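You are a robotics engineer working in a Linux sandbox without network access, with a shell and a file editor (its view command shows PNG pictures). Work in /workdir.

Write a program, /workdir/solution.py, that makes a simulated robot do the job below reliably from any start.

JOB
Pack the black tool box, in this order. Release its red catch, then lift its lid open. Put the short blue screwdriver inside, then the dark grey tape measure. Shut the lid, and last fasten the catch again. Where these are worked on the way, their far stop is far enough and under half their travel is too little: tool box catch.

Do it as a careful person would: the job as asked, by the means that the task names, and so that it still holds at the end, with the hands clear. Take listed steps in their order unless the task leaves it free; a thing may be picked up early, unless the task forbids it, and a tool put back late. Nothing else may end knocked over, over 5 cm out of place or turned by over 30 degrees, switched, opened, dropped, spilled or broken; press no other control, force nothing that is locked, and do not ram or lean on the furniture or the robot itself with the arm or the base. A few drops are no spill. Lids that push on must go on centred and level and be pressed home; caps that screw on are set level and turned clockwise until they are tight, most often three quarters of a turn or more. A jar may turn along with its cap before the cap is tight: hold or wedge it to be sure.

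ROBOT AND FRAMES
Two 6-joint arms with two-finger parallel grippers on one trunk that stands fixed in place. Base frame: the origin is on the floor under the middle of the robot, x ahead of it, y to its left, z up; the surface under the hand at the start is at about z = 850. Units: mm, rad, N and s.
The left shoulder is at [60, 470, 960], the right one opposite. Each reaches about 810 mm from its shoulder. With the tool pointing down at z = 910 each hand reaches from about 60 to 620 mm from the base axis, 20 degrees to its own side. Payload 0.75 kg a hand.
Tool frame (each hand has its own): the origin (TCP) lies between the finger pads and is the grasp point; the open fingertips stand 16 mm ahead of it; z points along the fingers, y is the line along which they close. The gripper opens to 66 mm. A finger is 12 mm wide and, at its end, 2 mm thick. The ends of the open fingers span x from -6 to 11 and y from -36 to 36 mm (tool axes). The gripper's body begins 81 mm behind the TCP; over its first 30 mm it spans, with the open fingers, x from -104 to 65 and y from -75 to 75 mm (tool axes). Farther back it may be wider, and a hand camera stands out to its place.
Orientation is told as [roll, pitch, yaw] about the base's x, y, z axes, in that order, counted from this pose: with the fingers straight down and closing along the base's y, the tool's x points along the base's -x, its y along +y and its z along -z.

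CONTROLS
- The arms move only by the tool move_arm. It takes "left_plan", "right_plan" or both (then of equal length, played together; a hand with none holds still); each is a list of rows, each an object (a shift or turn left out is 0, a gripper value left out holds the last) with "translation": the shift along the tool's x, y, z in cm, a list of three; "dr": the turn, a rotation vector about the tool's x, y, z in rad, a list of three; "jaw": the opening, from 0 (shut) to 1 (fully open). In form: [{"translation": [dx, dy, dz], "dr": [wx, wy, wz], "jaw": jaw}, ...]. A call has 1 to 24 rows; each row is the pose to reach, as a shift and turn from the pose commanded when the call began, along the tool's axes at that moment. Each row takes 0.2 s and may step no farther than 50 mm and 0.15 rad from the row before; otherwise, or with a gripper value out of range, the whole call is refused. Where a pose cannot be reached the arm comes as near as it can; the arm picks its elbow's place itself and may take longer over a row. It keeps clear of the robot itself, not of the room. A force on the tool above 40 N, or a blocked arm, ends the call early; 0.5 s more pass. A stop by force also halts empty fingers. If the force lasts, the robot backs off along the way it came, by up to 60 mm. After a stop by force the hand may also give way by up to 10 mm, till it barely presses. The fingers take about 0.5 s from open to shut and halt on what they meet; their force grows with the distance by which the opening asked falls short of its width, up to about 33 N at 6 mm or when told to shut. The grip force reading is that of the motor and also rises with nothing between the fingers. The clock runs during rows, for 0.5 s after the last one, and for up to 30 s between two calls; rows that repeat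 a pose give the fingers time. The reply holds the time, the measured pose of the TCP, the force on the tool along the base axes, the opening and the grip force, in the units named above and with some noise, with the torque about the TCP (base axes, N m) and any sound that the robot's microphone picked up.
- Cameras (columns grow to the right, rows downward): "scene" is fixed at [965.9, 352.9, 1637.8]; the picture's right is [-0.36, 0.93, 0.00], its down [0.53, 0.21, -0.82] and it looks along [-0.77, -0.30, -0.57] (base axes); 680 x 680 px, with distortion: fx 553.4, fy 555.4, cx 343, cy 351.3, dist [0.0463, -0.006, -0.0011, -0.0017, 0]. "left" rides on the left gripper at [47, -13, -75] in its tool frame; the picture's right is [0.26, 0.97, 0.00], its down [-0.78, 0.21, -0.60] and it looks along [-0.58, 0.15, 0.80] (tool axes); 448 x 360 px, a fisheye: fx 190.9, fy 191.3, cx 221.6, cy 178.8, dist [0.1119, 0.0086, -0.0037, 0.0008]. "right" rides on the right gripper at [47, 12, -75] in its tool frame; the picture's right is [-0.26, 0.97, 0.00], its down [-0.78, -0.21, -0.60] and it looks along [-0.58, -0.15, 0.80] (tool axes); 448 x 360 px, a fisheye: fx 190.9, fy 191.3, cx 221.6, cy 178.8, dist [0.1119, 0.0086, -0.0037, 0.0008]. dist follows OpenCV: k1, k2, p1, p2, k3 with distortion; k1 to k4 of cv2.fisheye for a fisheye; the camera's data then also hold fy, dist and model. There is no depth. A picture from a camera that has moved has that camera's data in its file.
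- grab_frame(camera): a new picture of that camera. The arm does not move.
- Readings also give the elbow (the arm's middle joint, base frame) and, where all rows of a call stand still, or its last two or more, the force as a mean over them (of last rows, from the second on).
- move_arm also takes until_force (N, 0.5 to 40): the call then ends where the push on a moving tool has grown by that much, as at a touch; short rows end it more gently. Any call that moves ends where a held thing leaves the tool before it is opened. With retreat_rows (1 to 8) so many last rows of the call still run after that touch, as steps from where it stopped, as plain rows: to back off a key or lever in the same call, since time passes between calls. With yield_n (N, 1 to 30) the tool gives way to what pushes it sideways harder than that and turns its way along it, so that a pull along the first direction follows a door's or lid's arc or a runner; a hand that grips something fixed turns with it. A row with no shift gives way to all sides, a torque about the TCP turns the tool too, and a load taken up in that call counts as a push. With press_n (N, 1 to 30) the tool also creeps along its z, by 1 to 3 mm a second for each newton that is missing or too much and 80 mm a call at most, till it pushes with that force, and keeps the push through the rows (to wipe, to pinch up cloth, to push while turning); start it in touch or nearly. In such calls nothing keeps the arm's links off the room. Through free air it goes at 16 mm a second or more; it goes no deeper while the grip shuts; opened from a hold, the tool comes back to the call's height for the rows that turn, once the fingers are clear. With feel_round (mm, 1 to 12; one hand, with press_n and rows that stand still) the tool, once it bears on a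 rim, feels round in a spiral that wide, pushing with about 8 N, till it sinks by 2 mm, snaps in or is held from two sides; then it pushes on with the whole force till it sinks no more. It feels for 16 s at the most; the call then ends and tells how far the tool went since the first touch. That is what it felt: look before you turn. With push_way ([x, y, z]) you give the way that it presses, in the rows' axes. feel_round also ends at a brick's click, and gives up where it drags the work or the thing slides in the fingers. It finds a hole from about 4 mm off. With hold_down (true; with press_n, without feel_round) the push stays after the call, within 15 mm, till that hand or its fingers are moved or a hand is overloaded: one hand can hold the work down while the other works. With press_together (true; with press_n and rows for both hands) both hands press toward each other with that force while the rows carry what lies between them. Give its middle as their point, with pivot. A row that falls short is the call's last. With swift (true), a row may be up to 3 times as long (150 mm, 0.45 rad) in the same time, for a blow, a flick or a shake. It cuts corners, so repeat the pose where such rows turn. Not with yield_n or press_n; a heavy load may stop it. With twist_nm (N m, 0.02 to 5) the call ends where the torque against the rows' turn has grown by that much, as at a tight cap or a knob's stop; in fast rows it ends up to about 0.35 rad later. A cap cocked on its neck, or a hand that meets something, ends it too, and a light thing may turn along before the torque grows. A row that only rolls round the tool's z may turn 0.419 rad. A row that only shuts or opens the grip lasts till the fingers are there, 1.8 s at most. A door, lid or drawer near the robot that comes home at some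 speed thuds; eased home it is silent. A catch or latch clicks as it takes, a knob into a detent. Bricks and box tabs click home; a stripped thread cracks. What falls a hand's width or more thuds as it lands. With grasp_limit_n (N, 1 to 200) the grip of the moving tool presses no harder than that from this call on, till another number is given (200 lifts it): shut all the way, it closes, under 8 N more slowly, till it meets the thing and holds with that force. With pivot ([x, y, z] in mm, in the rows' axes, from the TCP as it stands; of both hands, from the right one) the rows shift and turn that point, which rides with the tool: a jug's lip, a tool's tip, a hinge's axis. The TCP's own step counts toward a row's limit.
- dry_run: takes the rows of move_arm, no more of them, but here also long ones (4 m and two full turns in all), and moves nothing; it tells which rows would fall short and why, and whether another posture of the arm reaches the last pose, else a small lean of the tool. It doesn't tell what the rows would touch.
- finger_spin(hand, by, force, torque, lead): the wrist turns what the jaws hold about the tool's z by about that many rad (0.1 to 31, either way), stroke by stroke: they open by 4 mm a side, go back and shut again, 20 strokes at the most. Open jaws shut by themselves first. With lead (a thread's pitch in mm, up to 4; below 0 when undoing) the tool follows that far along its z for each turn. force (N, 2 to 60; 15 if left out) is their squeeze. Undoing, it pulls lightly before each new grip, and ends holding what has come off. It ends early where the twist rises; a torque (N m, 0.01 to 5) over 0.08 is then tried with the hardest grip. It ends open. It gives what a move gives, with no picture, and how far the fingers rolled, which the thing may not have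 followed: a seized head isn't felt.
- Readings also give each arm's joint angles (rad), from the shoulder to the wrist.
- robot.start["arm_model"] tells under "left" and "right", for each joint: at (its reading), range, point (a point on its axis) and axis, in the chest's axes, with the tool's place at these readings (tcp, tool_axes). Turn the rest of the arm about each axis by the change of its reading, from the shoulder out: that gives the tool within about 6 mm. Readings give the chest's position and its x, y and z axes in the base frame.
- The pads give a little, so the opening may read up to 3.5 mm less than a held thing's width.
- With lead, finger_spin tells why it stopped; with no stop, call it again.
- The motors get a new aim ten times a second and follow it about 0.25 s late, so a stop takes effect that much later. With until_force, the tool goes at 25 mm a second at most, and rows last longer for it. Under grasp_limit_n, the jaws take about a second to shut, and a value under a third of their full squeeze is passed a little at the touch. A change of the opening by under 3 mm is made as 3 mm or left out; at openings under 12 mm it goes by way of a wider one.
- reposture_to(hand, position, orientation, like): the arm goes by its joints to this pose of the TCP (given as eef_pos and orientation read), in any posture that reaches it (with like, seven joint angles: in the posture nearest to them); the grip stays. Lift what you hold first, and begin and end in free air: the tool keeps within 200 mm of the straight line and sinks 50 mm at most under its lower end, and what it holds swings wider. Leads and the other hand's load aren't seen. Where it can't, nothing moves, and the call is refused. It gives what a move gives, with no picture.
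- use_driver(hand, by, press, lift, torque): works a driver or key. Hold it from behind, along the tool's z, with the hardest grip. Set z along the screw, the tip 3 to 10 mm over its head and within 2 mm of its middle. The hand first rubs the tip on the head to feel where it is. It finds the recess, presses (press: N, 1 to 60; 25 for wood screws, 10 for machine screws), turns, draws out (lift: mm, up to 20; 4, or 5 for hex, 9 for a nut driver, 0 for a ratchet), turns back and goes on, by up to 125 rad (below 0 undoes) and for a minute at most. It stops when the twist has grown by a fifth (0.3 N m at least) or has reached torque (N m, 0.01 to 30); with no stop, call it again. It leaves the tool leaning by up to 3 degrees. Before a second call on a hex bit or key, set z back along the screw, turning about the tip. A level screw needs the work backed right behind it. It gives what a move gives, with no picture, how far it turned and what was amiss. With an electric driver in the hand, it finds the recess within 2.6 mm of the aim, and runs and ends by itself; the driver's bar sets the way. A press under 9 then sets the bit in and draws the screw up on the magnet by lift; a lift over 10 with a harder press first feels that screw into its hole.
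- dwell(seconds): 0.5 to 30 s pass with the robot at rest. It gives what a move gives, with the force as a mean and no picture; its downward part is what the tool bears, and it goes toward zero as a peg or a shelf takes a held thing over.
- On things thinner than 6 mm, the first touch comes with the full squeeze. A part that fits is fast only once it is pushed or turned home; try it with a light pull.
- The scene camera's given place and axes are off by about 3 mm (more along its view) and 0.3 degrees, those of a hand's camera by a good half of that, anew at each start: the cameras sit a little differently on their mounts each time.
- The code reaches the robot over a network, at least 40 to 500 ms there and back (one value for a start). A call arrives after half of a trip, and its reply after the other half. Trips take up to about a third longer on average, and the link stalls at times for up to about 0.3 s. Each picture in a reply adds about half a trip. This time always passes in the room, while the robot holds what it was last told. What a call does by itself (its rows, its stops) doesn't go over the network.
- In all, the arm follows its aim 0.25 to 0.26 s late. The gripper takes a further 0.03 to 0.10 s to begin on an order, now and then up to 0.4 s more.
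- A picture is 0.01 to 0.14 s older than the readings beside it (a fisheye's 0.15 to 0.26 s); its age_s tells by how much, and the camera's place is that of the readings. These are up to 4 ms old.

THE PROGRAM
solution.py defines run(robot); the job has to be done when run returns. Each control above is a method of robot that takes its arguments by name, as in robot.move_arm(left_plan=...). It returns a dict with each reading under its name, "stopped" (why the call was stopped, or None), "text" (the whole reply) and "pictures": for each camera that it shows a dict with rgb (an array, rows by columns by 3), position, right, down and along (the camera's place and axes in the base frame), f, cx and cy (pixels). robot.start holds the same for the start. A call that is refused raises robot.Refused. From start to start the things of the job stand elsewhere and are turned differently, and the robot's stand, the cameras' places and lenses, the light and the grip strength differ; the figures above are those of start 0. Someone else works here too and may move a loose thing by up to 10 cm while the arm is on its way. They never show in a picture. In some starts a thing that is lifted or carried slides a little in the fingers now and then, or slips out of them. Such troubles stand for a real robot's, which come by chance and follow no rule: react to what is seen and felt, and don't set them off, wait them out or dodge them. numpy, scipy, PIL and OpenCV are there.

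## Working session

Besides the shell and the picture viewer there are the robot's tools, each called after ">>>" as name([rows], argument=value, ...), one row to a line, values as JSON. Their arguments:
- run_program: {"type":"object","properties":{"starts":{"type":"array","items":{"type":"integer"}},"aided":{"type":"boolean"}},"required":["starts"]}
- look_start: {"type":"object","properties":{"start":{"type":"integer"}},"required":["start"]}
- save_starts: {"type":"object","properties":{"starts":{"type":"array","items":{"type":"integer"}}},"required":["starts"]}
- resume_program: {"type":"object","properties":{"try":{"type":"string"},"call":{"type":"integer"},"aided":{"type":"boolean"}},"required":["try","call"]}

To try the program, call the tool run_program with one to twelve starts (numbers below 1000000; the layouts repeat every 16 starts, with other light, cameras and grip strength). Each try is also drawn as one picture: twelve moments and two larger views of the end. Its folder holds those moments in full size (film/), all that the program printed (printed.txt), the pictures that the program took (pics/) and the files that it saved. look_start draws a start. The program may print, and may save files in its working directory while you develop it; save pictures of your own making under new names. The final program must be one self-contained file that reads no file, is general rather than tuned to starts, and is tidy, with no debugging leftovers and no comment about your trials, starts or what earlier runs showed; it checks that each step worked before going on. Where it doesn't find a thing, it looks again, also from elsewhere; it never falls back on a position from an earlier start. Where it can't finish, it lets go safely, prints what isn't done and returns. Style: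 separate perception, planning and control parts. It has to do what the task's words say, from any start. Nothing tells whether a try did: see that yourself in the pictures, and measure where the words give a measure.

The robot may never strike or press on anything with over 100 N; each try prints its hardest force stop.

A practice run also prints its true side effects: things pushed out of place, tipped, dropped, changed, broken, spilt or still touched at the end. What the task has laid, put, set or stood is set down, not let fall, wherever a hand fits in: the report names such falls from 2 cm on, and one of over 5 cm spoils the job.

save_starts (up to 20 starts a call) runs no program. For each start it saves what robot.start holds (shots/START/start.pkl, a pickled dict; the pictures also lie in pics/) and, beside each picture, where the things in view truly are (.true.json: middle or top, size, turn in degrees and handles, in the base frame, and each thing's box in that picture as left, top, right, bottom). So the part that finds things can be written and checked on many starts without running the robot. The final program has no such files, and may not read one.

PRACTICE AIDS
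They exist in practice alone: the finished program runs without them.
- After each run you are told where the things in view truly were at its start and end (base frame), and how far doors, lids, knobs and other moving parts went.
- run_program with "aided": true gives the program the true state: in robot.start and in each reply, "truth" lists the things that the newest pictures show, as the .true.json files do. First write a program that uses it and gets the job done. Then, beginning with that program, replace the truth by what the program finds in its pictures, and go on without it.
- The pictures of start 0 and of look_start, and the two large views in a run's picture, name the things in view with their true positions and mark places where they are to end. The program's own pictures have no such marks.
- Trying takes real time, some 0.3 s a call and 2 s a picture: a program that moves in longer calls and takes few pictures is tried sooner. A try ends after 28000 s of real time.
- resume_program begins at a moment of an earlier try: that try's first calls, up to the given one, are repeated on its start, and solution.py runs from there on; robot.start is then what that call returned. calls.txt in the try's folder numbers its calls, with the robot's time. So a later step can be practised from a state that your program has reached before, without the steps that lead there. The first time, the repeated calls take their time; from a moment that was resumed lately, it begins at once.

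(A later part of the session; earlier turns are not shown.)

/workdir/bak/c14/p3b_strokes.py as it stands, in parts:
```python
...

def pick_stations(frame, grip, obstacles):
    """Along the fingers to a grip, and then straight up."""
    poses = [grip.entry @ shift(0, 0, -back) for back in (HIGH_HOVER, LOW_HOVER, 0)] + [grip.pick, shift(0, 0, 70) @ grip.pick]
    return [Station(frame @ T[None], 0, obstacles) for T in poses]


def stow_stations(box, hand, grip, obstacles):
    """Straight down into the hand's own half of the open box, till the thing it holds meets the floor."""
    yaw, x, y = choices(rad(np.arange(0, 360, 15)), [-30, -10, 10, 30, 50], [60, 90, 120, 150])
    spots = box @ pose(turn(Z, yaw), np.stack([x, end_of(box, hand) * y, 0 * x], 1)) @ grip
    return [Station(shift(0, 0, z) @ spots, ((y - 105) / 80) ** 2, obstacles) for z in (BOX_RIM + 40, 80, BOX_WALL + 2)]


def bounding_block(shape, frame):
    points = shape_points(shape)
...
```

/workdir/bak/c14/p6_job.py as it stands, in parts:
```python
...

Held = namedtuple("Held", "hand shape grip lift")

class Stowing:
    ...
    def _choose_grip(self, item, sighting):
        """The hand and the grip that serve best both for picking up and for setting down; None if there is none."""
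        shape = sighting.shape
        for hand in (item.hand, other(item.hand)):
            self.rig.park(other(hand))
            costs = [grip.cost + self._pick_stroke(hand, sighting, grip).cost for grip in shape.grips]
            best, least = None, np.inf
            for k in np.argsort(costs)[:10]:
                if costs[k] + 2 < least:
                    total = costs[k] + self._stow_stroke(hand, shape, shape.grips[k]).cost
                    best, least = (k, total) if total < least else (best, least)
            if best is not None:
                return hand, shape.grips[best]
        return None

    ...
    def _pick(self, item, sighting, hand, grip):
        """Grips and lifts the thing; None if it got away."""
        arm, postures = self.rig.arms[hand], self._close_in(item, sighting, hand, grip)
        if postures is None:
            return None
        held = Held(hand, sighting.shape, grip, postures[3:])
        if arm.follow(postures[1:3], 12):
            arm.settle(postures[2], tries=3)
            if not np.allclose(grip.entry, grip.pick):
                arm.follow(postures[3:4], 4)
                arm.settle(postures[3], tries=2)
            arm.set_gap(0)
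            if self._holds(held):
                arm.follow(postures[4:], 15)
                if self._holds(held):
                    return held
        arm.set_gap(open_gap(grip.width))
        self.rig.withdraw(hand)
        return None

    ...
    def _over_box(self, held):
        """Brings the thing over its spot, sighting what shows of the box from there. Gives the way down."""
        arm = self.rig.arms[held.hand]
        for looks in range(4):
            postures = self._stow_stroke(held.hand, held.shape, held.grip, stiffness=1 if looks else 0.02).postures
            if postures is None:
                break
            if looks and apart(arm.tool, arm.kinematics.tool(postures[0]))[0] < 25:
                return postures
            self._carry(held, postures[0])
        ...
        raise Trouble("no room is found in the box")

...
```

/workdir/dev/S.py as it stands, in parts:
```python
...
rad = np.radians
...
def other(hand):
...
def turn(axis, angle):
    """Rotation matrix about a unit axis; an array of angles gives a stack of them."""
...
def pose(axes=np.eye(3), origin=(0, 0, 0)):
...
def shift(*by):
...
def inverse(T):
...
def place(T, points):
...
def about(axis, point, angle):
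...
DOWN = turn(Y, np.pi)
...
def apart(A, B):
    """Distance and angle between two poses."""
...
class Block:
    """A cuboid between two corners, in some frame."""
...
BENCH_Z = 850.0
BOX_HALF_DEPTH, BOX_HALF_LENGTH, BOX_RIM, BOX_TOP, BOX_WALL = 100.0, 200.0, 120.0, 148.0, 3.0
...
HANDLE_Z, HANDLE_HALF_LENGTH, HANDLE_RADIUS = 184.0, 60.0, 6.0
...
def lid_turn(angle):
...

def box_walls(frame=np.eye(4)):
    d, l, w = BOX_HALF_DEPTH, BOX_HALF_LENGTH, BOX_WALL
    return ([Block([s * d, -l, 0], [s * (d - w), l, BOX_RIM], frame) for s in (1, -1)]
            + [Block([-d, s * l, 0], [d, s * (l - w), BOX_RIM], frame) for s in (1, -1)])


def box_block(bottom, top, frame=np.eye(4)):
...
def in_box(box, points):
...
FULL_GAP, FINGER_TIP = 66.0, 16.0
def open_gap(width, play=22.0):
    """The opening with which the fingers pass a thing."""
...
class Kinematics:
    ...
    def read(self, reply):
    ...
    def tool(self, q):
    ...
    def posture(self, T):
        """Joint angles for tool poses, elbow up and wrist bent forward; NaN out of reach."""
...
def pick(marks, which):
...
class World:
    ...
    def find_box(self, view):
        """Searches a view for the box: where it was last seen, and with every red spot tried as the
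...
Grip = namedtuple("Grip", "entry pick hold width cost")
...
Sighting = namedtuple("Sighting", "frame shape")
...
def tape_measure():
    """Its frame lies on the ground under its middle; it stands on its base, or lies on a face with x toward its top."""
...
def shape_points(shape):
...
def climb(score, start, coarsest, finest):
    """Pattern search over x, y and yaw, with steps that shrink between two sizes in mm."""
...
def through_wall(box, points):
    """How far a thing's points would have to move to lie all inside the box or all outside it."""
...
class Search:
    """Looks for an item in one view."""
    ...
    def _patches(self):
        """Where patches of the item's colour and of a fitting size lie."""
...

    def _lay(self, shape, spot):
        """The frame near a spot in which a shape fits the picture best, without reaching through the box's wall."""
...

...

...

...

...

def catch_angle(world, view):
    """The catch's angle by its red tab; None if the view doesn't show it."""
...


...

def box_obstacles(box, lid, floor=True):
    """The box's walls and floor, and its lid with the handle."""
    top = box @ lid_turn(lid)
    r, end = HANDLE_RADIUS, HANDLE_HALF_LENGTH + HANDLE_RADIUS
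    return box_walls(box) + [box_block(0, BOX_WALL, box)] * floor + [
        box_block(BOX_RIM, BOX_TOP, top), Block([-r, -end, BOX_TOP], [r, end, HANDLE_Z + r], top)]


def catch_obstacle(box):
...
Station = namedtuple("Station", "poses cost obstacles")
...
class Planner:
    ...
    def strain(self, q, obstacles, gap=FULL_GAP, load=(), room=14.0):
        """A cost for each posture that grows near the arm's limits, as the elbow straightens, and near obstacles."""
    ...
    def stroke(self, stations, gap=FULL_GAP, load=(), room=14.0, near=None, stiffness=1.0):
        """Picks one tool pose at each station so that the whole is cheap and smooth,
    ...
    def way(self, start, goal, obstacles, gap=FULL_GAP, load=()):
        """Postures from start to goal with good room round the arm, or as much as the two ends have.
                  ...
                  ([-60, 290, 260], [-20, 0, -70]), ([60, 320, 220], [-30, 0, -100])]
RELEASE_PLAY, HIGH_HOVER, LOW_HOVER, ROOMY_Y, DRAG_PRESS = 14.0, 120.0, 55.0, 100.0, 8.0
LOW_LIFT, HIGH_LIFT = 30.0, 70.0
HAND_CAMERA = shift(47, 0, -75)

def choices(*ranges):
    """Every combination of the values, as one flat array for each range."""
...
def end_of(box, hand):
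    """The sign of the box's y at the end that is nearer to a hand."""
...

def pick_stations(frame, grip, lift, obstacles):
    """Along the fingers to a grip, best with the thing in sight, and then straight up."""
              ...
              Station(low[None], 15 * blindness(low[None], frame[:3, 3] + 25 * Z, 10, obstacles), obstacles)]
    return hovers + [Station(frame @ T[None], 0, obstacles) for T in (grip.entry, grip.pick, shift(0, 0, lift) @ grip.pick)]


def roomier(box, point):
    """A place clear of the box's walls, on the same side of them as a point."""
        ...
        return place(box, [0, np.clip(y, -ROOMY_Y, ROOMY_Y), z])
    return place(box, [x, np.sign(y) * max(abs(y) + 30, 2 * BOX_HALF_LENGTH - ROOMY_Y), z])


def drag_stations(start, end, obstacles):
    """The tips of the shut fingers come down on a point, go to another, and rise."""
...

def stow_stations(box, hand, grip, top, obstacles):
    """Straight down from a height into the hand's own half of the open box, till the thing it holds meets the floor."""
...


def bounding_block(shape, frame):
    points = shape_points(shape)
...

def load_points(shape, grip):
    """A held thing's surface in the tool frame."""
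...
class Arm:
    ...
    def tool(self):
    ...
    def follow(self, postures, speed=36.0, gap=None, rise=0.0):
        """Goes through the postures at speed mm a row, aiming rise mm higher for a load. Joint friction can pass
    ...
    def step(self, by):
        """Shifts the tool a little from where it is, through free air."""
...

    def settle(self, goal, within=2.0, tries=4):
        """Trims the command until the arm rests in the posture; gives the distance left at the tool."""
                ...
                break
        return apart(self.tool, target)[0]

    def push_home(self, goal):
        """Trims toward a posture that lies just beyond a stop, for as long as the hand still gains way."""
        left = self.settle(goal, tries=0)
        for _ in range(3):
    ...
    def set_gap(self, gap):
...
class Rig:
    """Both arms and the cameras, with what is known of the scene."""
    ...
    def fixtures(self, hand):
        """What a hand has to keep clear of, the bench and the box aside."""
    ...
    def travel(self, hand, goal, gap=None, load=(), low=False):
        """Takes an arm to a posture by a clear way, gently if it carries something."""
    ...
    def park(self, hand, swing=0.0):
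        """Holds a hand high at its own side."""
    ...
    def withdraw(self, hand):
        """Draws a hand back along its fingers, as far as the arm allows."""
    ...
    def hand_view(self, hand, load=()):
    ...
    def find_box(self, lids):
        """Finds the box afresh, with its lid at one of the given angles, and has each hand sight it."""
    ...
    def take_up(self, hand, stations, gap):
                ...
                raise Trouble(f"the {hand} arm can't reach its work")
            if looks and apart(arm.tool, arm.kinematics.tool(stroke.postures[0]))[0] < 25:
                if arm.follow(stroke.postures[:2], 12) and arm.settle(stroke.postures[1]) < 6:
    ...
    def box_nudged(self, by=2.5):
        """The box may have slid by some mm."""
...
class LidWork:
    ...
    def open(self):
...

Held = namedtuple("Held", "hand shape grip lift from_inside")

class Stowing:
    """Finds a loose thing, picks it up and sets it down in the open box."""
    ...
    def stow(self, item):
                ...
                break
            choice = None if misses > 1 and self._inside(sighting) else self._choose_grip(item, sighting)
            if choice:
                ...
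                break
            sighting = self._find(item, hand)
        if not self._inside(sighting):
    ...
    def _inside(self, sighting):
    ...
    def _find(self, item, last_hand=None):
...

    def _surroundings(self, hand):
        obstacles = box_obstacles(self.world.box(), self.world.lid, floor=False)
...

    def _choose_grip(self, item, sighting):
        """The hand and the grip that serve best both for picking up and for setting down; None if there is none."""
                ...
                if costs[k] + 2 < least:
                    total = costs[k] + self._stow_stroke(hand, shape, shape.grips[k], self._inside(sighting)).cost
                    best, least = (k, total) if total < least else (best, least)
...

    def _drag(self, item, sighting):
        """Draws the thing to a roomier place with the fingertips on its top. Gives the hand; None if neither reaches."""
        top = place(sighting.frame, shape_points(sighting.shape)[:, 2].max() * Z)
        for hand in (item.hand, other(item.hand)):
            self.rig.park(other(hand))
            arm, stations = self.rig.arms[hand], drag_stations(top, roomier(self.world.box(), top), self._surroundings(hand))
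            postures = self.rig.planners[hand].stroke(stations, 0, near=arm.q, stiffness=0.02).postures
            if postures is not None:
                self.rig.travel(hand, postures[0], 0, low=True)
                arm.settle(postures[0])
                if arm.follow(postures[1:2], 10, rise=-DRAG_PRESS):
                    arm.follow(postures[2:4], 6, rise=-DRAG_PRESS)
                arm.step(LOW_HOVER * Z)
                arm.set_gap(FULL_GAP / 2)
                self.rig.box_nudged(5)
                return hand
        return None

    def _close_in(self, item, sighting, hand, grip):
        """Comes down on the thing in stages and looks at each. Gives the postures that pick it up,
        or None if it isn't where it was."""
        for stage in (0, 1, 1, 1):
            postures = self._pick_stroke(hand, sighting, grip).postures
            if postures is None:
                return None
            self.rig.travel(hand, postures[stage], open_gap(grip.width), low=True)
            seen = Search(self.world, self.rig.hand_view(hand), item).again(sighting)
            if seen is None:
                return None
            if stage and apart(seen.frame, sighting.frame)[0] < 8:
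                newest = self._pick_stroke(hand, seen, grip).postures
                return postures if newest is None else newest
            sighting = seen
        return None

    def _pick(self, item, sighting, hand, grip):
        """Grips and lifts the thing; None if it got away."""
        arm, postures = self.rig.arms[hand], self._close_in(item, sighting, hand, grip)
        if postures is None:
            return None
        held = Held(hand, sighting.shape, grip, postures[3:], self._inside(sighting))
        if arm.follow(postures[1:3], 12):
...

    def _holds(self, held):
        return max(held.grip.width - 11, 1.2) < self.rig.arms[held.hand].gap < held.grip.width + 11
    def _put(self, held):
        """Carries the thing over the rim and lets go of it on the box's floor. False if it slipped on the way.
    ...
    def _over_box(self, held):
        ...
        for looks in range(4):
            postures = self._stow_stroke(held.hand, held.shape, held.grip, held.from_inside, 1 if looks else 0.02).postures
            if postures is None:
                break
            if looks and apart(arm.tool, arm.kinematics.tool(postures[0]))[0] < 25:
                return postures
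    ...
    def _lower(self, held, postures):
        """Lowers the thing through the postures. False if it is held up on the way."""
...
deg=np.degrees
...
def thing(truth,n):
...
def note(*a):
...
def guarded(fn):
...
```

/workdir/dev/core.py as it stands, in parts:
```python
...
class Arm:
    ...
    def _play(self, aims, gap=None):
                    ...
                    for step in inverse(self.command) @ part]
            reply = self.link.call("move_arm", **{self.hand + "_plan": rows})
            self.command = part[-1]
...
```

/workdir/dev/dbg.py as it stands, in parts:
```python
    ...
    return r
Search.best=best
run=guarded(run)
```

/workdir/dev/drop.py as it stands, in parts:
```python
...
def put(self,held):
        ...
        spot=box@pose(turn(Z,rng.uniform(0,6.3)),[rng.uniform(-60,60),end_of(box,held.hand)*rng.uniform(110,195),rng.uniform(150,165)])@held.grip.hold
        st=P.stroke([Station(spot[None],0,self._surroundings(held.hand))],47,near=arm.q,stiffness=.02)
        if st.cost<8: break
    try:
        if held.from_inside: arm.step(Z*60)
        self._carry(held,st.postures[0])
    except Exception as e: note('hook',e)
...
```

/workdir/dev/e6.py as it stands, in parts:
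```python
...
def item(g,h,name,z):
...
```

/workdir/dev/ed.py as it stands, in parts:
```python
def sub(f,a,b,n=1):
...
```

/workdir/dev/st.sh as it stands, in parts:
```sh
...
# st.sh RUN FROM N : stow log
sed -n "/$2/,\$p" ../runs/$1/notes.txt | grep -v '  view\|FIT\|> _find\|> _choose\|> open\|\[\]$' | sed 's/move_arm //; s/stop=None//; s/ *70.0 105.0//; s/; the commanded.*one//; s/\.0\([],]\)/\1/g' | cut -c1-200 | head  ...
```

```bash
cd /workdir/dev; f(){ sed -n "/c$2 /,/c$3 /p" ../runs/$1/notes.txt | grep -v '> _find\|> _choose\|> _pick' | sed 's/move_arm //; s/stop=None//; s/ *70.0 105.0//; s/stop=stopped.*/STOP/; s/\.0\([],]\)/\1/g' | cut -c1-110 | tr -d '\n' | sed 's/  c\([0-9]\)/\nc\1/g'; echo; }; f 015_start57 257 275; f 015_start57 287 296;  f 015_start56 210 229; f 015_start34 55 73
```

```text
c257 r rows2 t514 pos[379, -50, 987] F[2, 4, -6] gap0.0 g26.4
c258 r rows4 t516 pos[379, -50, 988] F[1, 0, -7] gap33.0 g0.1  view 73 right  SEE tape [375, -98, 869] 164.0 90 [([375, -98], 74, 64)]
c260 r rows18 t521 pos[304, -470, 1190] F[12, 2, 11] gap33.0 g0.0  grip ('left', 64, [[-0.5, 0, -0.87], [16.75, 0, 20]])
c261 l rows20 t526 pos[402, 0, 978] F[-12, 14, -3] gap66.0 g0.1  view 74 left  SEE tape [375, -98, 869] 164.0 90 [([377, -99], 68, 64)]  view 75 left  SEE tape [375, -98, 869] 164.0 90 [([378, -99], 66, 64)]
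c264 l rows20 t533 pos[300, 470, 1186] F[11, -1, 10] gap66.0 g0.0  grip ('left', 64, [[-0.47, -0.17, -0.87], [15.74, 5.73, 20]])
c265 l rows18 t537 pos[380, 3, 976] F[-14, 16, -2] gap66.0 g0.0  view 76 left  SEE tape [375, -98, 869] 164.0 90 [([378, -100], 72, 64)]
c267 l rows4 t541 pos[396, -23, 940] F[17, -1, 21] gap64.9 g0.0  view 77 left  SEE tape [374, -98, 869] 164.0 90 [([377, -99], 72, 64)]
c269 l rows10 t544 pos[375, -46, 940] F[11, -17, 4] gap66.0 g0.0 STOP
c270 l rows7 t547 pos[385, -55, 920] F[5, -6, 1] gap66.0 g0.0 STOP
c271 l rows5 t548 pos[385, -59, 920] F[-11, 25, 20] gap66.0 g0.1
c272 l rows2 t549 pos[386, -60, 920] F[6, -7, 2] gap66.0 g0.0 STOP
c273 l rows16 t553 pos[387, -80, 920] F[-12, 27, 17] gap66.0 g0.1
c274 l rows2 t554 pos[387, -80, 920] F[8, -11, 4] gap66.0 g0.1 STOP
c275 l rows4 t556 pos[387, -80, 920] F[8, -9, 3] gap0.0 g25.6

c287 r rows17 t590 pos[305, -470, 1188] F[12, 1, 10] gap33.0 g0.1  grip ('left', 64, [[-0.26, -0.09, -0.96], [15.74, 5.73, 20]])
c288 l rows18 t595 pos[374, 14, 991] F[-7, 10, -2] gap66.0 g0.0  view 80 left  SEE tape [382, -60, 869] 166.0 90 [([387, -62], 75, 64)]
c290 l rows4 t598 pos[382, -4, 926] F[4, -4, 7] gap66.0 g0.0  view 81 left  SEE tape [382, -60, 869] 166.0 90 [([385, -60], 76, 64)]
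c292 l rows8 t602 pos[383, -20, 907] F[-9, 19, 28] gap66.0 g0.0
c293 l rows2 t603 pos[383, -21, 907] F[-3, 5, -2] gap66.0 g0.1 STOP
c294 l rows12 t606 pos[389, -42, 908] F[-14, 26, 11] gap66.0 g0.0
c295 l rows2 t608 pos[389, -42, 908] F[5, -4, 2] gap66.0 g0.0 STOP
c296 l rows4 t609 pos[389, -42, 908] F[2, -4, 2] gap0.0 g25.8

c210 r rows5 t433 pos[342, -49, 941] F[-0, -1, -9] gap45.8 g0.1  view 57 right  SEE tape [341, -28, 890] 162.0 24 [([338, -42], 157, 32)]> RESULT ok> stow tape measure
c212 r rows13 t437 pos[332, -283, 1126] F[12, 9, 9] gap65.7 g0.1  view 58 right  SEE tape [345, -15, 886] 162.0 1 []
c214 r rows5 t439 pos[430, -292, 1120] F[-14, -6, -8] gap65.7 g0.1  view 59 right  SEE tape [345, -15, 886] 162.0 1 []
c216 r rows9 t442 pos[219, -251, 1120] F[9, 10, 7] gap65.7 g0.0  view 60 right  SEE tape [345, -15, 886] 162.0 1 []
c218 r rows11 t446 pos[379, -464, 1123] F[-12, 1, -11] gap65.7 g0.0  view 61 right  SEE tape [345, -15, 886] 162.0 1 []
c220 r rows15 t451 pos[168, -88, 1120] F[-4, -14, -10] gap65.7 g0.1  view 62 right  SEE tape [345, -15, 886] 162.0 1 []
c222 r rows6 t453 pos[291, -86, 1119] F[-9, -15, -11] gap65.7 g0.0  view 63 right  SEE tape [345, -15, 886] 162.0 1 [([344, -22], 164, 32)]  grip ('right', 32, [[-0.26, 0, -0.97], [0, 0, 42]])
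c224 r rows6 t457 pos[310, -6, 1016] F[-10, -25, -10] gap53.8 g0.1  view 64 right  SEE tape [345, -15, 886] 162.0 1 [([352, -20], -18, 32)]  view 65 right  SEE tape [345, -15, 886] 162.0 1 [([352, -20], -18, 32)]  grip ('right', 32, [[0.26, 0, -0.97], [0, 0, 42]])
c227 r rows3 t461 pos[320, -5, 1014] F[-11, -24, -9] gap53.8 g0.1  view 66 right  SEE tape [345, -15, 886] 162.0 1 [([345, -17], 162, 32)]  view 67 right  SEE tape [345, -15, 886] 162.0 1 [([345, -18], 160, 32)]> _drag tape measure 
c230 r rows6 t466 pos[341, -14, 992] F[12, 22, 4] gap0.0 g16.5
c231 r rows2 t467 pos[341, -15, 996] F[12, 22, 4] gap0.0 g16.2
c232 r rows8 t469 pos[342, -14, 937] F[2, 3, 8] gap0.0 g16.5
c233 r rows5 t471 pos[329, -15, 936] F[11, 18, 1] gap0.0 g16.0
c234 r rows14 t474 pos[328, -16, 991] F[0, 0, -10] gap0.0 g16.2
c235 r rows4 t476 pos[328, -15, 994] F[6, 13, -0] gap33.1 g0.1  view 68 right  SEE tape [343, -14, 886] 162.0 1 [([342, -18], 162, 32)]  grip ('right', 32, [[-0.26, 0, -0.97], [0, 0, 42]])
c237 r rows6 t479 pos[310, -4, 1019] F[-9, -25, -10] gap54.0 g0.0  view 69 right  SEE tape [343, -14, 886] 162.0 1 [([350, -20], -18, 32)]  view 70 right  SEE tape [343, -14, 886] 162.0 1 [([351, -20], -18, 32)]  grip ('right', 32, [[0.26, 0, -0.97], [0, 0, 42]])
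c240 r rows3 t484 pos[320, -6, 1014] F[-10, -23, -7] gap54.0 g0.0  view 71 right  SEE tape [343, -14, 886] 162.0 1 [([342, -17], 162, 32)]  view 72 right  SEE tape [343, -14, 886] 162.0 1 [([343, -17], 162, 32)]> _drag tape measure 
c243 r rows6 t489 pos[340, -12, 992] F[11, 22, 4] gap0.0 g16.1
c244 r rows2 t490 pos[338, -13, 995] F[10, 19, 2] gap0.0 g16.1
c245 r rows8 t492 pos[339, -14, 937] F[4, 6, 11] gap0.0 g16.5
c246 r rows5 t494 pos[329, -16, 937] F[12, 17, 3] gap0.0 g15.9
c247 r rows14 t497 pos[328, -18, 990] F[1, 0, -9] gap0.0 g15.9
c248 r rows4 t499 pos[328, -18, 994] F[0, -2, -7] gap33.1 g0.1  view 73 right  SEE tape [339, -15, 886] 163.0 1 [([339, -19], 162, 32)]  grip ('right', 32, [[-0.26, 0, -0.97], [0, 0, 42]])
c250 r rows5 t502 pos[306, -4, 1017] F[-9, -25, -9] gap54.0 g0.0  view 74 right  SEE tape [339, -15, 886] 163.0 1 []  view 75 right  SEE tape [339, -15, 886] 163.0 1 [([339, -18], 162, 32)]  grip ('right', 32, [[-0.26, 0, -0.97], [0, 0, 42]])
c253 r rows3 t507 pos[306, -1, 1014] F[-10, -25, -10] gap54.0 g0.0  view 76 right  SEE tape [339, -15, 886] 163.0 1 []  view 77 right  SEE tape [339, -15, 886] 163.0 1 []
c256 r rows6 t511 pos[290, -84, 1114] F[10, 18, 10] gap65.9 g0.1  view 78 right  SEE tape [339, -15, 886] 163.0 1 [([338, -22], 162, 32)]> _drag tape measure 
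c258 r rows6 t514 pos[334, -20, 1000] F[0, 1, 6] gap0.0 g15.9
c259 r rows2 t516 pos[334, -19, 996] F[1, 2, 8] gap0.0 g15.6
c260 r rows8 t518 pos[334, -17, 937] F[4, 7, 13] gap0.0 g15.8
c261 r rows4 t519 pos[331, -19, 937] F[12, 17, 6] gap0.0 g15.9
c262 r rows14 t523 pos[329, -19, 988] F[-1, -1, -9] gap0.0 g15.7
c263 r rows2 t524 pos[329, -19, 992] F[2, 3, -6] gap0.0 g16.0
c264 r rows4 t526 pos[330, -19, 996] F[2, 2, -6] gap33.1 g0.0  view 79 right  SEE tape [338, -15, 886] 163.0 1 [([338, -19], 160, 32)]  grip ('right', 32, [[-0.26, 0, -0.97], [0, 0, 42]])
c266 r rows5 t529 pos[305, -4, 1015] F[-10, -25, -9] gap54.0 g0.0  view 80 right  SEE tape [338, -15, 886] 163.0 1 []  view 81 right  SEE tape [338, -15, 886] 163.0 1 []
c269 r rows6 t533 pos[288, -82, 1116] F[10, 20, 11] gap65.9 g0.1  view 82 right  SEE tape [338, -15, 886] 163.0 1 [([336, -21], 162, 32)]  grip ('right', 32, [[-0.26, 0, -0.97], [0, 0, 42]])
c271 r rows6 t536 pos[305, -8, 1017] F[-8, -23, -9] gap54.0 g0.1  view 83 right  SEE tape [338, -15, 886] 163.0 1 []  view 84 right  SEE tape [338, -15, 886] 163.0 1 []
c274 r rows6 t541 pos[290, -84, 1117] F[10, 20, 10] gap65.9 g0.1  view 85 right  SEE tape [338, -15, 886] 163.0 1 [([337, -21], 162, 32)]> _drag tape measure 
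c276 r rows7 t545 pos[333, -18, 998] F[-1, 0, 5] gap0.0 g16.1
c277 r rows2 t546 pos[333, -18, 992] F[6, 14, 6] gap0.0 g16.0
c278 r rows2 t547 pos[333, -20, 993] F[-1, -2, -8] gap0.0 g15.7
c279 r rows2 t548 pos[332, -18, 995] F[0, 0, -8] gap0.0 g15.8
c280 r rows8 t550 pos[333, -17, 937] F[4, 9, 13] gap0.0 g15.7
c281 r rows4 t552 pos[333, -18, 937] F[12, 14, 8] gap0.0 g15.6
c282 r rows14 t555 pos[331, -18, 988] F[0, 0, -9] gap0.0 g15.8
c283 r rows2 t556 pos[332, -19, 993] F[-1, -2, -8] gap0.0 g15.8
c284 r rows4 t558 pos[332, -19, 994] F[5, 8, -3] gap33.1 g0.1  view 86 right  SEE tape [338, -15, 886] 163.0 1 [([338, -19], 160, 32)]> RESULT LEFT
c286 r rows18 t563 pos[308, -469, 1185] F[12, 1, 10] gap33.1 g0.1

c55 l rows16 t138 pos[477, 99, 1024] F[-21, 25, -13] gap33.8 g24.5> FORCED DROP [ -26. -158.  170.]
c56 l rows4 t140 pos[477, 98, 1025] F[-19, 23, -11] gap54.7 g0.1   ['heard: thud']  view 15 left  SEE scre [482, 103, 869] -145.0 0 [([479, 97], -147, 33)]  grip ('left', 53, [[-0.37, 0, -0.93], [15.17, -0, 39.2]])
c58 l rows16 t146 pos[431, 63, 1005] F[21, -30, 7] gap65.7 g0.1  view 16 left  SEE scre [482, 103, 869] -145.0 0 [([475, 102], -146, 33)]  view 17 left  SEE scre [482, 103, 869] -145.0 0 [([476, 102], -147, 33)]  grip ('left', 53, [[-0.37, -0, -0.93], [15.17, 0, 39.2]])
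c61 l rows15 t153 pos[429, 64, 1005] F[9, -13, 0] gap65.7 g0.1
c62 l rows14 t157 pos[428, 66, 1006] F[7, -8, -3] gap65.7 g0.0  view 18 left  SEE scre [482, 103, 869] -145.0 0 [([479, 100], -144, 33)]  view 19 left  SEE scre [482, 103, 869] -145.0 0 [([478, 101], -142, 33)]> _drag screwdriver 
c65 l rows7 t161 pos[476, 101, 961] F[18, -19, 3] gap0.0 g18.5
c66 l rows8 t164 pos[479, 99, 903] F[4, -4, 6] gap0.0 g18.5
c67 l rows22 t169 pos[441, 52, 902] F[-19, 16, -2] gap0.0 g18.7
c68 l rows14 t173 pos[443, 53, 955] F[-2, 0, -10] gap0.0 g18.7
c69 l rows4 t174 pos[442, 53, 957] F[-1, -0, -8] gap33.1 g0.2  view 20 left  SEE scre [482, 103, 869] -145.0 0 []
c71 l rows8 t178 pos[366, 141, 1099] F[14, -12, 8] gap66.1 g0.1  view 21 left  SEE scre [482, 103, 869] -145.0 0 [([481, 98], -146, 33)]  grip ('left', 53, [[-0.37, -0, -0.93], [15.17, 0, 39.2]])
c73 l rows9 t182 pos[431, 64, 1008] F[-16, 27, -10] gap66.1 g0.0
```

```bash
cd /workdir/dev; python - <<'EOF'
from ed import sub
# perception: local refit
s=open('p2c_things.py').read()
a=s.index('    def _lay(self'); b=s.index('def catch_angle')
s=s[:a]+'''    def _frame(self, at):
        spot = np.array([at[0], at[1], BENCH_Z])
        return pose(turn(Z, at[2]), spot + BOX_WALL * Z * in_box(self.world.box(), spot))

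    def _scorer(self, shape):
        """Scores a shape at (x, y, yaw); it loses where it would reach through the box's wall."""
        box, points = self.world.box(), shape_points(shape)

        def score(at):
            frame = self._frame(at)
            earned, _, whole = self.canvas.score(shape.parts, frame)
            return earned - 0.02 * whole * max(through_wall(box, place(frame, points)) - 4, 0)

        return score

    def _lay(self, shape, spot):
        """The sighting near a spot in which a shape fits the picture best."""
        score = self._scorer(shape)
        anchors = [part.points.mean(0) for part in shape.parts if part.paint == self.item.colour]
        starts = [max((np.r_[(spot - turn(Z, yaw) @ anchor)[:2], yaw] for anchor in anchors
                       for yaw in rad(sector + np.array([0, 15, 30]))), key=score) for sector in range(0, 360, 45)]
        rough = sorted((climb(score, start, 6, 3) for start in starts), key=score)
        return Sighting(self._frame(max((climb(score, start, 1.5, 0.75) for start in rough[-2:]), key=score)), shape)

    def _merit(self, sighting):
        """What a sighting earns, whatever its distance; 0 if too little of it shows or fits."""
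        earned, visible, whole = self.canvas.score(sighting.shape.parts, sighting.frame)
        return earned * np.linalg.norm(sighting.frame[:3, 3] - self.eye) ** 2 * (earned > 0.3 * whole and visible > 0.45 * whole)

    def best(self):
        """The place on the bench or in the box where the item's model fits best; None if it fits nowhere."""
        sightings = [self._lay(shape, spot) for spot, shape in product(self._patches(), self.item.shapes)]
        return max(filter(self._merit, sightings), key=self._merit, default=None)

    def again(self, earlier):
        """An earlier sighting, refined if its place is in sight; None if the item no longer seems to lie that way."""
        shape, frame = earlier.shape, earlier.frame
        _, visible, whole = self.canvas.score(shape.parts, frame)
        if visible < 0.65 * whole:
            return earlier
        at = climb(self._scorer(shape), np.r_[frame[:2, 3], np.arctan2(frame[1, 0], frame[0, 0])], 3, 0.75)
        refined, rival = Sighting(self._frame(at), shape), self.best()
        return refined if self._merit(refined) > (0.93 * self._merit(rival) if rival else 0) else None


'''+s[b:]
open('p2c_things.py','w').write(s)

sub('p1_geometry.py','''def box_walls(frame=np.eye(4)):
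    d, l, w = BOX_HALF_DEPTH, BOX_HALF_LENGTH, BOX_WALL
    return ([Block([s * d, -l, 0], [s * (d - w), l, BOX_RIM], frame) for s in (1, -1)]
            + [Block([-d, s * l, 0], [d, s * (l - w), BOX_RIM], frame) for s in (1, -1)])
''','''def box_walls(frame=np.eye(4), thickness=BOX_WALL):
    inner = np.array([BOX_HALF_DEPTH, BOX_HALF_LENGTH]) - BOX_WALL
    x, y = inner + thickness
    return ([Block([s * x, -y, 0], [s * inner[0], y, BOX_RIM], frame) for s in (1, -1)]
            + [Block([-x, s * y, 0], [x, s * inner[1], BOX_RIM], frame) for s in (1, -1)])
''')
sub('p3a_planning.py','''def box_obstacles(box, lid, floor=True):
    """The box's walls and floor, and its lid with the handle."""
    top = box @ lid_turn(lid)
    r, end = HANDLE_RADIUS, HANDLE_HALF_LENGTH + HANDLE_RADIUS
    return box_walls(box) + [box_block(0, BOX_WALL, box)] * floor + [
        box_block(BOX_RIM, BOX_TOP, top), Block([-r, -end, BOX_TOP], [r, end, HANDLE_Z + r], top)]
''','''def lid_obstacles(box, lid):
    """The lid and its handle."""
    top, r, end = box @ lid_turn(lid), HANDLE_RADIUS, HANDLE_HALF_LENGTH + HANDLE_RADIUS
    return [box_block(BOX_RIM, BOX_TOP, top), Block([-r, -end, BOX_TOP], [r, end, HANDLE_Z + r], top)]


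def box_obstacles(box, lid):
    return box_walls(box) + [box_block(0, BOX_WALL, box)] + lid_obstacles(box, lid)


def padded_walls(box, inside):
    """The walls for close work, padded on their far side so that nothing seems to pass through them."""
    return box_walls(box, 30) if inside else [box_block(0, BOX_RIM, box)]
''')
s=open('p3b_strokes.py').read()
s=s.replace('LOW_LIFT, HIGH_LIFT = 30.0, 70.0\n','').replace('pick_stations(frame, grip, lift, obstacles)','pick_stations(frame, grip, obstacles)').replace('shift(0, 0, lift) @ grip.pick','shift(0, 0, 70) @ grip.pick')
s=s.replace('max(abs(y) + 30, 2','max(abs(y), 2').replace('100.0, 8.0','100.0, 13.0')
a=s.index('def stow_stations'); b=s.index('def bounding_block')
s=s[:a]+'''def stow_stations(box, hand, grip, obstacles):
    """Straight down into the open box, best in the hand's own half, till the thing it holds meets the floor."""
    yaw, x, y = choices(rad(np.arange(0, 360, 15)), [-30, -10, 10, 30, 50], [-70, 0, 60, 90, 120, 150])
    spots = box @ pose(turn(Z, yaw), np.stack([x, end_of(box, hand) * y, 0 * x], 1)) @ grip
    return [Station(shift(0, 0, z) @ spots, ((y - ROOMY_Y) / 70) ** 2, obstacles) for z in (BOX_RIM + 40, 80, BOX_WALL + 2)]


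'''+s[b:]
open('p3b_strokes.py','w').write(s)

s=open('p6_job.py').read()
s=s.replace('"hand shape grip lift from_inside"','"hand shape grip lift"').replace('held.grip, held.from_inside, 1 if looks else 0.02)','held.grip, stiffness=1 if looks else 0.02)').replace(', postures[3:], self._inside(sighting))',', postures[3:])')
a=s.index('            choice = None if misses'); b=s.index('            sighting = self._find(item, hand)')
s=s[:a]+'''            choice = self._choose_grip(item, sighting)
            hand = None if choice and misses < 2 else self._drag(item, sighting)
            if hand:
                was_set_down, misses = False, 0
            elif choice:
                hand, held = choice[0], self._pick(item, sighting, *choice)
                was_set_down, misses = (self._put(held), 0) if held else (False, misses + 1)
            else:
                break
'''+s[b:]
a=s.index('    def _surroundings'); b=s.index('    def _choose_grip')
s=s[:a]+'''    def _surroundings(self, hand, inside):
        box = self.world.box()
        of_box = padded_walls(box, inside) + lid_obstacles(box, self.world.lid) + [catch_obstacle(box)]
        return of_box + self.rig.fixtures(hand) + self.stowed

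    def _stow_stroke(self, hand, shape, grip, stiffness=0.02):
        stations = stow_stations(self.world.box(), hand, grip.hold, self._surroundings(hand, inside=True))
        return self.rig.planners[hand].stroke(stations, open_gap(grip.width, RELEASE_PLAY), load_points(shape, grip.hold),
                                              room=30, near=self.rig.arms[hand].q, stiffness=stiffness)

    def _pick_stroke(self, hand, sighting, grip):
        stations = pick_stations(sighting.frame, grip, self._surroundings(hand, self._inside(sighting)))
        return self.rig.planners[hand].stroke(stations, open_gap(grip.width))

'''+s[b:]
s=s.replace('shape.grips[k], self._inside(sighting)).cost','shape.grips[k]).cost')
a=s.index('    def _drag'); b=s.index('    def _holds(self, held):')
s=s[:a]+'''    def _drag(self, item, sighting):
        """Draws the thing to a roomier place with the fingertips on its top. Gives the hand that did it, if any."""
        start = place(sighting.frame, shape_points(sighting.shape)[:, 2].max() * Z)
        end = roomier(self.world.box(), start)
        for hand in (item.hand, other(item.hand)) if np.linalg.norm(end - start) > 15 else ():
            self.rig.park(other(hand))
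            arm, stations = self.rig.arms[hand], drag_stations(start, end, self._surroundings(hand, self._inside(sighting)))
            postures = self.rig.planners[hand].stroke(stations, 0, near=arm.q, stiffness=0.02).postures
            if postures is not None:
                self.rig.travel(hand, postures[0], 0, low=True)
                arm.settle(postures[0])
                if arm.follow(postures[1:2], 10, rise=-DRAG_PRESS):
                    arm.follow(postures[2:4], 6, rise=-DRAG_PRESS)
                arm.step(LOW_HOVER * Z)
                arm.set_gap(FULL_GAP / 2)
                self.rig.box_nudged(5)
                return hand
        return None

    def _close_in(self, item, sighting, hand, grip):
        """Comes down on the thing in stages and looks at each. Gives the postures that pick it up,
        or None if it isn't where it was."""
        postures = self._pick_stroke(hand, sighting, grip).postures
        for stage in (0, 1, 1, 1):
            self.rig.travel(hand, postures[stage], open_gap(grip.width), low=True)
            seen = Search(self.world, self.rig.hand_view(hand), item).again(sighting)
            if seen is None:
                return None
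            moved, newest = apart(seen.frame, sighting.frame)[0] > 8, self._pick_stroke(hand, seen, grip).postures
            if newest is not None:
                sighting, postures = seen, newest
            elif moved:
                return None
            if stage and not moved:
                return postures
        return None

    def _pick(self, item, sighting, hand, grip):
        """Grips and lifts the thing; None if it got away."""
        arm, postures = self.rig.arms[hand], self._close_in(item, sighting, hand, grip)
        if postures is None:
            return None
        held = Held(hand, sighting.shape, grip, postures[3:])
        if arm.follow(postures[1:3], 12) and arm.distance_to(postures[2]) < 15:
            arm.settle(postures[2], tries=3)
            if not np.allclose(grip.entry, grip.pick):
                arm.follow(postures[3:4], 4)
                arm.settle(postures[3], tries=2)
            arm.set_gap(0)
            if self._holds(held):
                arm.follow(postures[4:], 15)
                if self._holds(held):
                    return held
        arm.set_gap(open_gap(grip.width))
        self.rig.withdraw(hand)
        return None

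'''+s[b:]
open('p6_job.py','w').write(s)
sub('p4_control.py','''    def settle(self, goal, within''','''    def distance_to(self, goal):
        return apart(self.tool, self.kinematics.tool(goal))[0]

    def settle(self, goal, within''')
sub('p4_control.py','''        return apart(self.tool, target)[0]

''','''        return self.distance_to(goal)

''')
sub('p4_control.py','left = self.settle(goal, tries=0)','left = self.distance_to(goal)')
sub('p5_rig.py','apart(arm.tool, arm.kinematics.tool(stroke.postures[0]))[0] < 25','arm.distance_to(stroke.postures[0]) < 25')
sub('p6_job.py','apart(arm.tool, arm.kinematics.tool(postures[0]))[0] < 25','arm.distance_to(postures[0]) < 25')
sub('drop.py','self._surroundings(held.hand)','self._surroundings(held.hand,True)')
sub('drop.py','        if held.from_inside: arm.step(Z*60)\n','')
sub('dbg.py','Search.best=best\n','''Search.best=best
_again=Search.again
def again(self,e):
    s=_again(self,e); note('  AGAIN','blind' if s is e else s and (s.frame[:2,3].round().tolist(),round(deg(np.arctan2(s.frame[1,0],s.frame[0,0])))))
    return s
Search.again=again
''')
EOF
cat > e7.py <<'EOF'
from S import *
def exp(robot):
    rig=Rig(robot); rig.find_box((0,)); S=Stowing(rig); item=tape_measure(); hand='right'; arm=rig.arms[hand]; K=arm.kinematics; P=rig.planners[hand]
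    def truth():
        x=thing(rig.link.reply['truth'],'tape measure'); return x
    print(truth())
    def best(sg,grips):
        c=[g.cost+S._pick_stroke(hand,sg,g).cost for g in grips]; return grips[np.argmin(c)]
    sg=S._find(item); held=S._pick(item,sg,hand,best(sg,sg.shape.grips))
    F=arm.tool@inverse(held.grip.hold)
    c=np.array([K.posture(about(F[:3,0],F[:3,3]+33*Z,rad(a))@shift(0,-25,-35)@arm.tool) for a in (50,-50)])
    arm.follow([c[np.argmin(P.strain(c,S._surroundings(hand,False)))]],12); arm.set_gap(66); rig.withdraw(hand)
    for u in (30,27,24,21,18,27,24):
        sg=S._find(item,hand)
        if sg.shape is not item.shapes[1]: print('not flat'); break
        G=[]
        for bearing,pitch,flip in product(rad([0,-20,20]),rad([16,30]),(0,np.pi)):
            axes=turn(Y,pitch)@turn(Z,flip)@DOWN
            e,h=(pose(turn(Z,bearing))@pose(axes,[o,0,20]) for o in (40,u)); G.append(Grip(e,h,h,64,(bearing/rad(25))**2+(pitch/rad(25))**2))
        g=best(sg,G); held=S._pick(item,sg,hand,g)
        rel=lambda: place(inverse(arm.tool),truth()['centre']).round()
        print('u',u,'z',g.pick[:3,2].round(2),'x',g.pick[:3,0].round(2),'held',held is not None,'gap',arm.gap,rel(),truth()['tilt'],end=' | ')
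        if held:
            arm.follow([held.lift[1]+rad([0,0,0,0,0,25]),held.lift[1]],15); print(arm.gap,rel(),truth()['tilt'],end=' | ')
            S._lower(held,held.lift[::-1]); arm.set_gap(66); arm.follow(held.lift[1:],20); print('after',truth()['centre'][2],end='')
        print()
run=guarded(exp)
EOF
./build.sh e7.py; python bench.py | grep "^[st]"; python f4.py s 0 0; python f4.py t 0 0; python f4.py t 1 0
```

```text
s {'ok': 169, 'BAD': 0, 'MISS': 4, 'FALSE': 0, 'none': 44} yaw [1. 4.] pos [ 5. 11.] q [0.35 0.46 0.63] time [0.41 1.3 ]
t {'ok': 190, 'BAD': 1, 'MISS': 1, 'FALSE': 0, 'none': 28} yaw [1. 4.] pos [ 3. 10.] q [0.35 0.54 0.79] time [0.57 1.69]
Counter({('l', 33.0): 78, ('l', 53.0): 42, None: 24, ('r', 53.0): 6, ('l', 6.0): 4, ('r', 33.0): 3, ('r', 6.0): 3})
Counter({('r', 32.0): 107, None: 48, ('l', 32.0): 5})
Counter({None: 130, ('r', 64.0): 28, ('l', 64.0): 2})
```

>>> run_program(starts=[57,34], aided=true)

```text
start 57: the program ran to its end; ended at 248 s after 121 calls; force stops 0; side effects: none; picture: runs/016_start57/film.png
truly, at the start (base frame, mm): tool box catch middle [317.0, 31.0, 961.0], turned to 0.0 degrees (shut 0.0, open 70.0); tool box lid middle [427.0, 13.0, 996.0], turned to -0.0 degrees (shut 0.0, open 105.0); stubby screwdriver middle [454.0, 289.0, 866.0], turned 57.0 degrees; tool box middle [431.0, 13.0, 912.0], turned -5.0 degrees; tape measure middle [435.0, -296.0, 883.0], turned 152.0 degrees
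truly, at the end (base frame, mm): tool box catch middle [317.0, 31.0, 961.0], turned to 0.0 degrees (shut 0.0, open 70.0); tool box lid middle [427.0, 13.0, 996.0], turned to -0.0 degrees (shut 0.0, open 105.0); stubby screwdriver middle [454.0, 289.0, 866.0], turned 57.0 degrees; tool box middle [431.0, 13.0, 912.0], turned -5.0 degrees; tape measure middle [449.0, -291.0, 866.0], turned -177.0 degrees; shop rag middle [733.0, -302.0, 853.0], its own corners [[626.0, -205.0, 853.0], [634.0, -403.0, 853.0], [833.0, -395.0, 854.0], [825.0, -198.0, 853.0]], 100% lying open; grease tin middle [640.0, -50.0, 869.0], turned -90.0 degrees; right bench drawer middle [478.0, -68.0, 715.0], slid to 0.0 (shut 0.0, open 380.0); parts scale tare button middle [844.0, -155.0, 869.0], slid to -0.0 (shut 0.0, open 2.0); ball bearing middle [630.0, 70.0, 859.0], turned -90.0 degrees
truly, parts that move: tool box catch turns from 0 (shut) to 70 (open) degrees: 0 at the start, 0 to 0 on the way, 0 at the end; tool box lid turns from 0 (shut) to 105 (open) degrees: -0 at the start, -0 to -0 on the way, -0 at the end; bronze bush of cover one slides from 0 (shut) to 14 (open) mm: 0 at the start, 0 to 0 on the way, 0 at the end; bronze bush of cover two slides from 0 (shut) to 14 (open) mm: 0 at the start, 0 to 0 on the way, 0 at the end; press lever turns from 0 (shut) to 95 (open) degrees: -0 at the start, -0 to -0 on the way, -0 at the end; left bench drawer slides from 0 (shut) to 380 (open) mm: 0 at the start, 0 to 0 on the way, 0 at the end; press ram slides from 0 (shut) to 42 (open) mm: -0 at the start, -0 to -0 on the way, -0 at the end; right bench drawer slides from 0 (shut) to 380 (open) mm: 0 at the start, 0 to 0 on the way, 0 at the end
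{'name': 'tape measure', 'centre': [435.0, -296.0, 883.0], 'size': [72.0, 32.0, 67.0], 'yaw': 152.0, 'tilt': 1, 'foot_top_z': [850.0, 917.0]}
u 30 z [-0.28  0.   -0.96] x [-0.96  0.    0.28] held False gap 66.0 [52.  4. 84.] 90 | 
u 27 z [-0.28  0.   -0.96] x [-0.96  0.    0.28] held True gap 61.5 [28.  0. 11.] 90 | 61.5 [28.  1. 12.] 89 | after 866.0
u 24 z [-0.28  0.   -0.96] x [-0.96  0.    0.28] held True gap 62.2 [27.  1. 11.] 89 | 62.2 [27.  1. 11.] 89 | after 866.0
u 21 z [-0.28  0.   -0.96] x [ 0.96 -0.   -0.28] held True gap 61.9 [-22.  -1.  10.] 90 | 61.9 [-23.  -0.  10.] 89 | after 866.0
u 18 z [-0.28  0.   -0.96] x [ 0.96 -0.   -0.28] held True gap 63.6 [-20.  -1.   9.] 90 | 63.6 [-20.  -1.  10.] 89 | after 866.0
u 27 z [-0.28  0.   -0.96] x [-0.96  0.    0.28] held True gap 63.2 [26.  1. 11.] 90 | 63.2 [26.  0. 12.] 90 | after 866.0
u 24 z [-0.28  0.   -0.96] x [-0.96  0.    0.28] held True gap 63.9 [24.  1. 10.] 90 | 63.9 [25. -0. 11.] 89 | after 866.0

start 34: the program ran to its end; ended at 127 s after 63 calls; force stops 0; side effects: tape measure on the floor; picture: runs/016_start34/film.png
truly, at the start (base frame, mm): tool box catch middle [314.0, -25.0, 961.0], turned to 0.0 degrees (shut 0.0, open 70.0); tool box lid middle [422.0, -52.0, 996.0], turned to -0.0 degrees (shut 0.0, open 105.0); stubby screwdriver middle [461.0, 382.0, 866.0], turned -55.0 degrees; tool box middle [426.0, -53.0, 912.0], turned -9.0 degrees; tape measure middle [328.0, -389.0, 883.0], turned 99.0 degrees
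truly, at the end (base frame, mm): tool box catch middle [314.0, -25.0, 961.0], turned to 0.0 degrees (shut 0.0, open 70.0); tool box lid middle [422.0, -52.0, 996.0], turned to -0.0 degrees (shut 0.0, open 105.0); stubby screwdriver middle [461.0, 382.0, 866.0], turned -55.0 degrees; tool box middle [426.0, -53.0, 912.0], turned -9.0 degrees
truly, parts that move: tool box catch turns from 0 (shut) to 70 (open) degrees: 0 at the start, 0 to 0 on the way, 0 at the end; tool box lid turns from 0 (shut) to 105 (open) degrees: -0 at the start, -0 to -0 on the way, -0 at the end; right bench drawer slides from 0 (shut) to 380 (open) mm: 0 at the start, 0 to 0 on the way, 0 at the end; bronze bush of cover one slides from 0 (shut) to 14 (open) mm: 0 at the start, 0 to 0 on the way, 0 at the end; bronze bush of cover two slides from 0 (shut) to 14 (open) mm: 0 at the start, 0 to 0 on the way, 0 at the end; left bench drawer slides from 0 (shut) to 380 (open) mm: 0 at the start, 0 to 0 on the way, 0 at the end; press ram slides from 0 (shut) to 42 (open) mm: -0 at the start, -0 to -0 on the way, -0 at the end; heater switch turns from 0 (shut) to 90 (open) degrees: 0 at the start, 0 to 0 on the way, 0 at the end
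{'name': 'tape measure', 'centre': [328.0, -389.0, 883.0], 'size': [72.0, 32.0, 67.0], 'yaw': 99.0, 'tilt': 1, 'foot_top_z': [850.0, 917.0]}
Traceback (most recent call last):
  File "solution.py", line 1969, in run
    try: fn(robot)
         ~~^^^^^^^
  File "solution.py", line 1996, in exp
    sg=S._find(item,hand)
  File "solution.py", line 1717, in _find
    raise Trouble(f"the {item.name} can't be found")
<run_path>.Trouble: the tape measure can't be found
```

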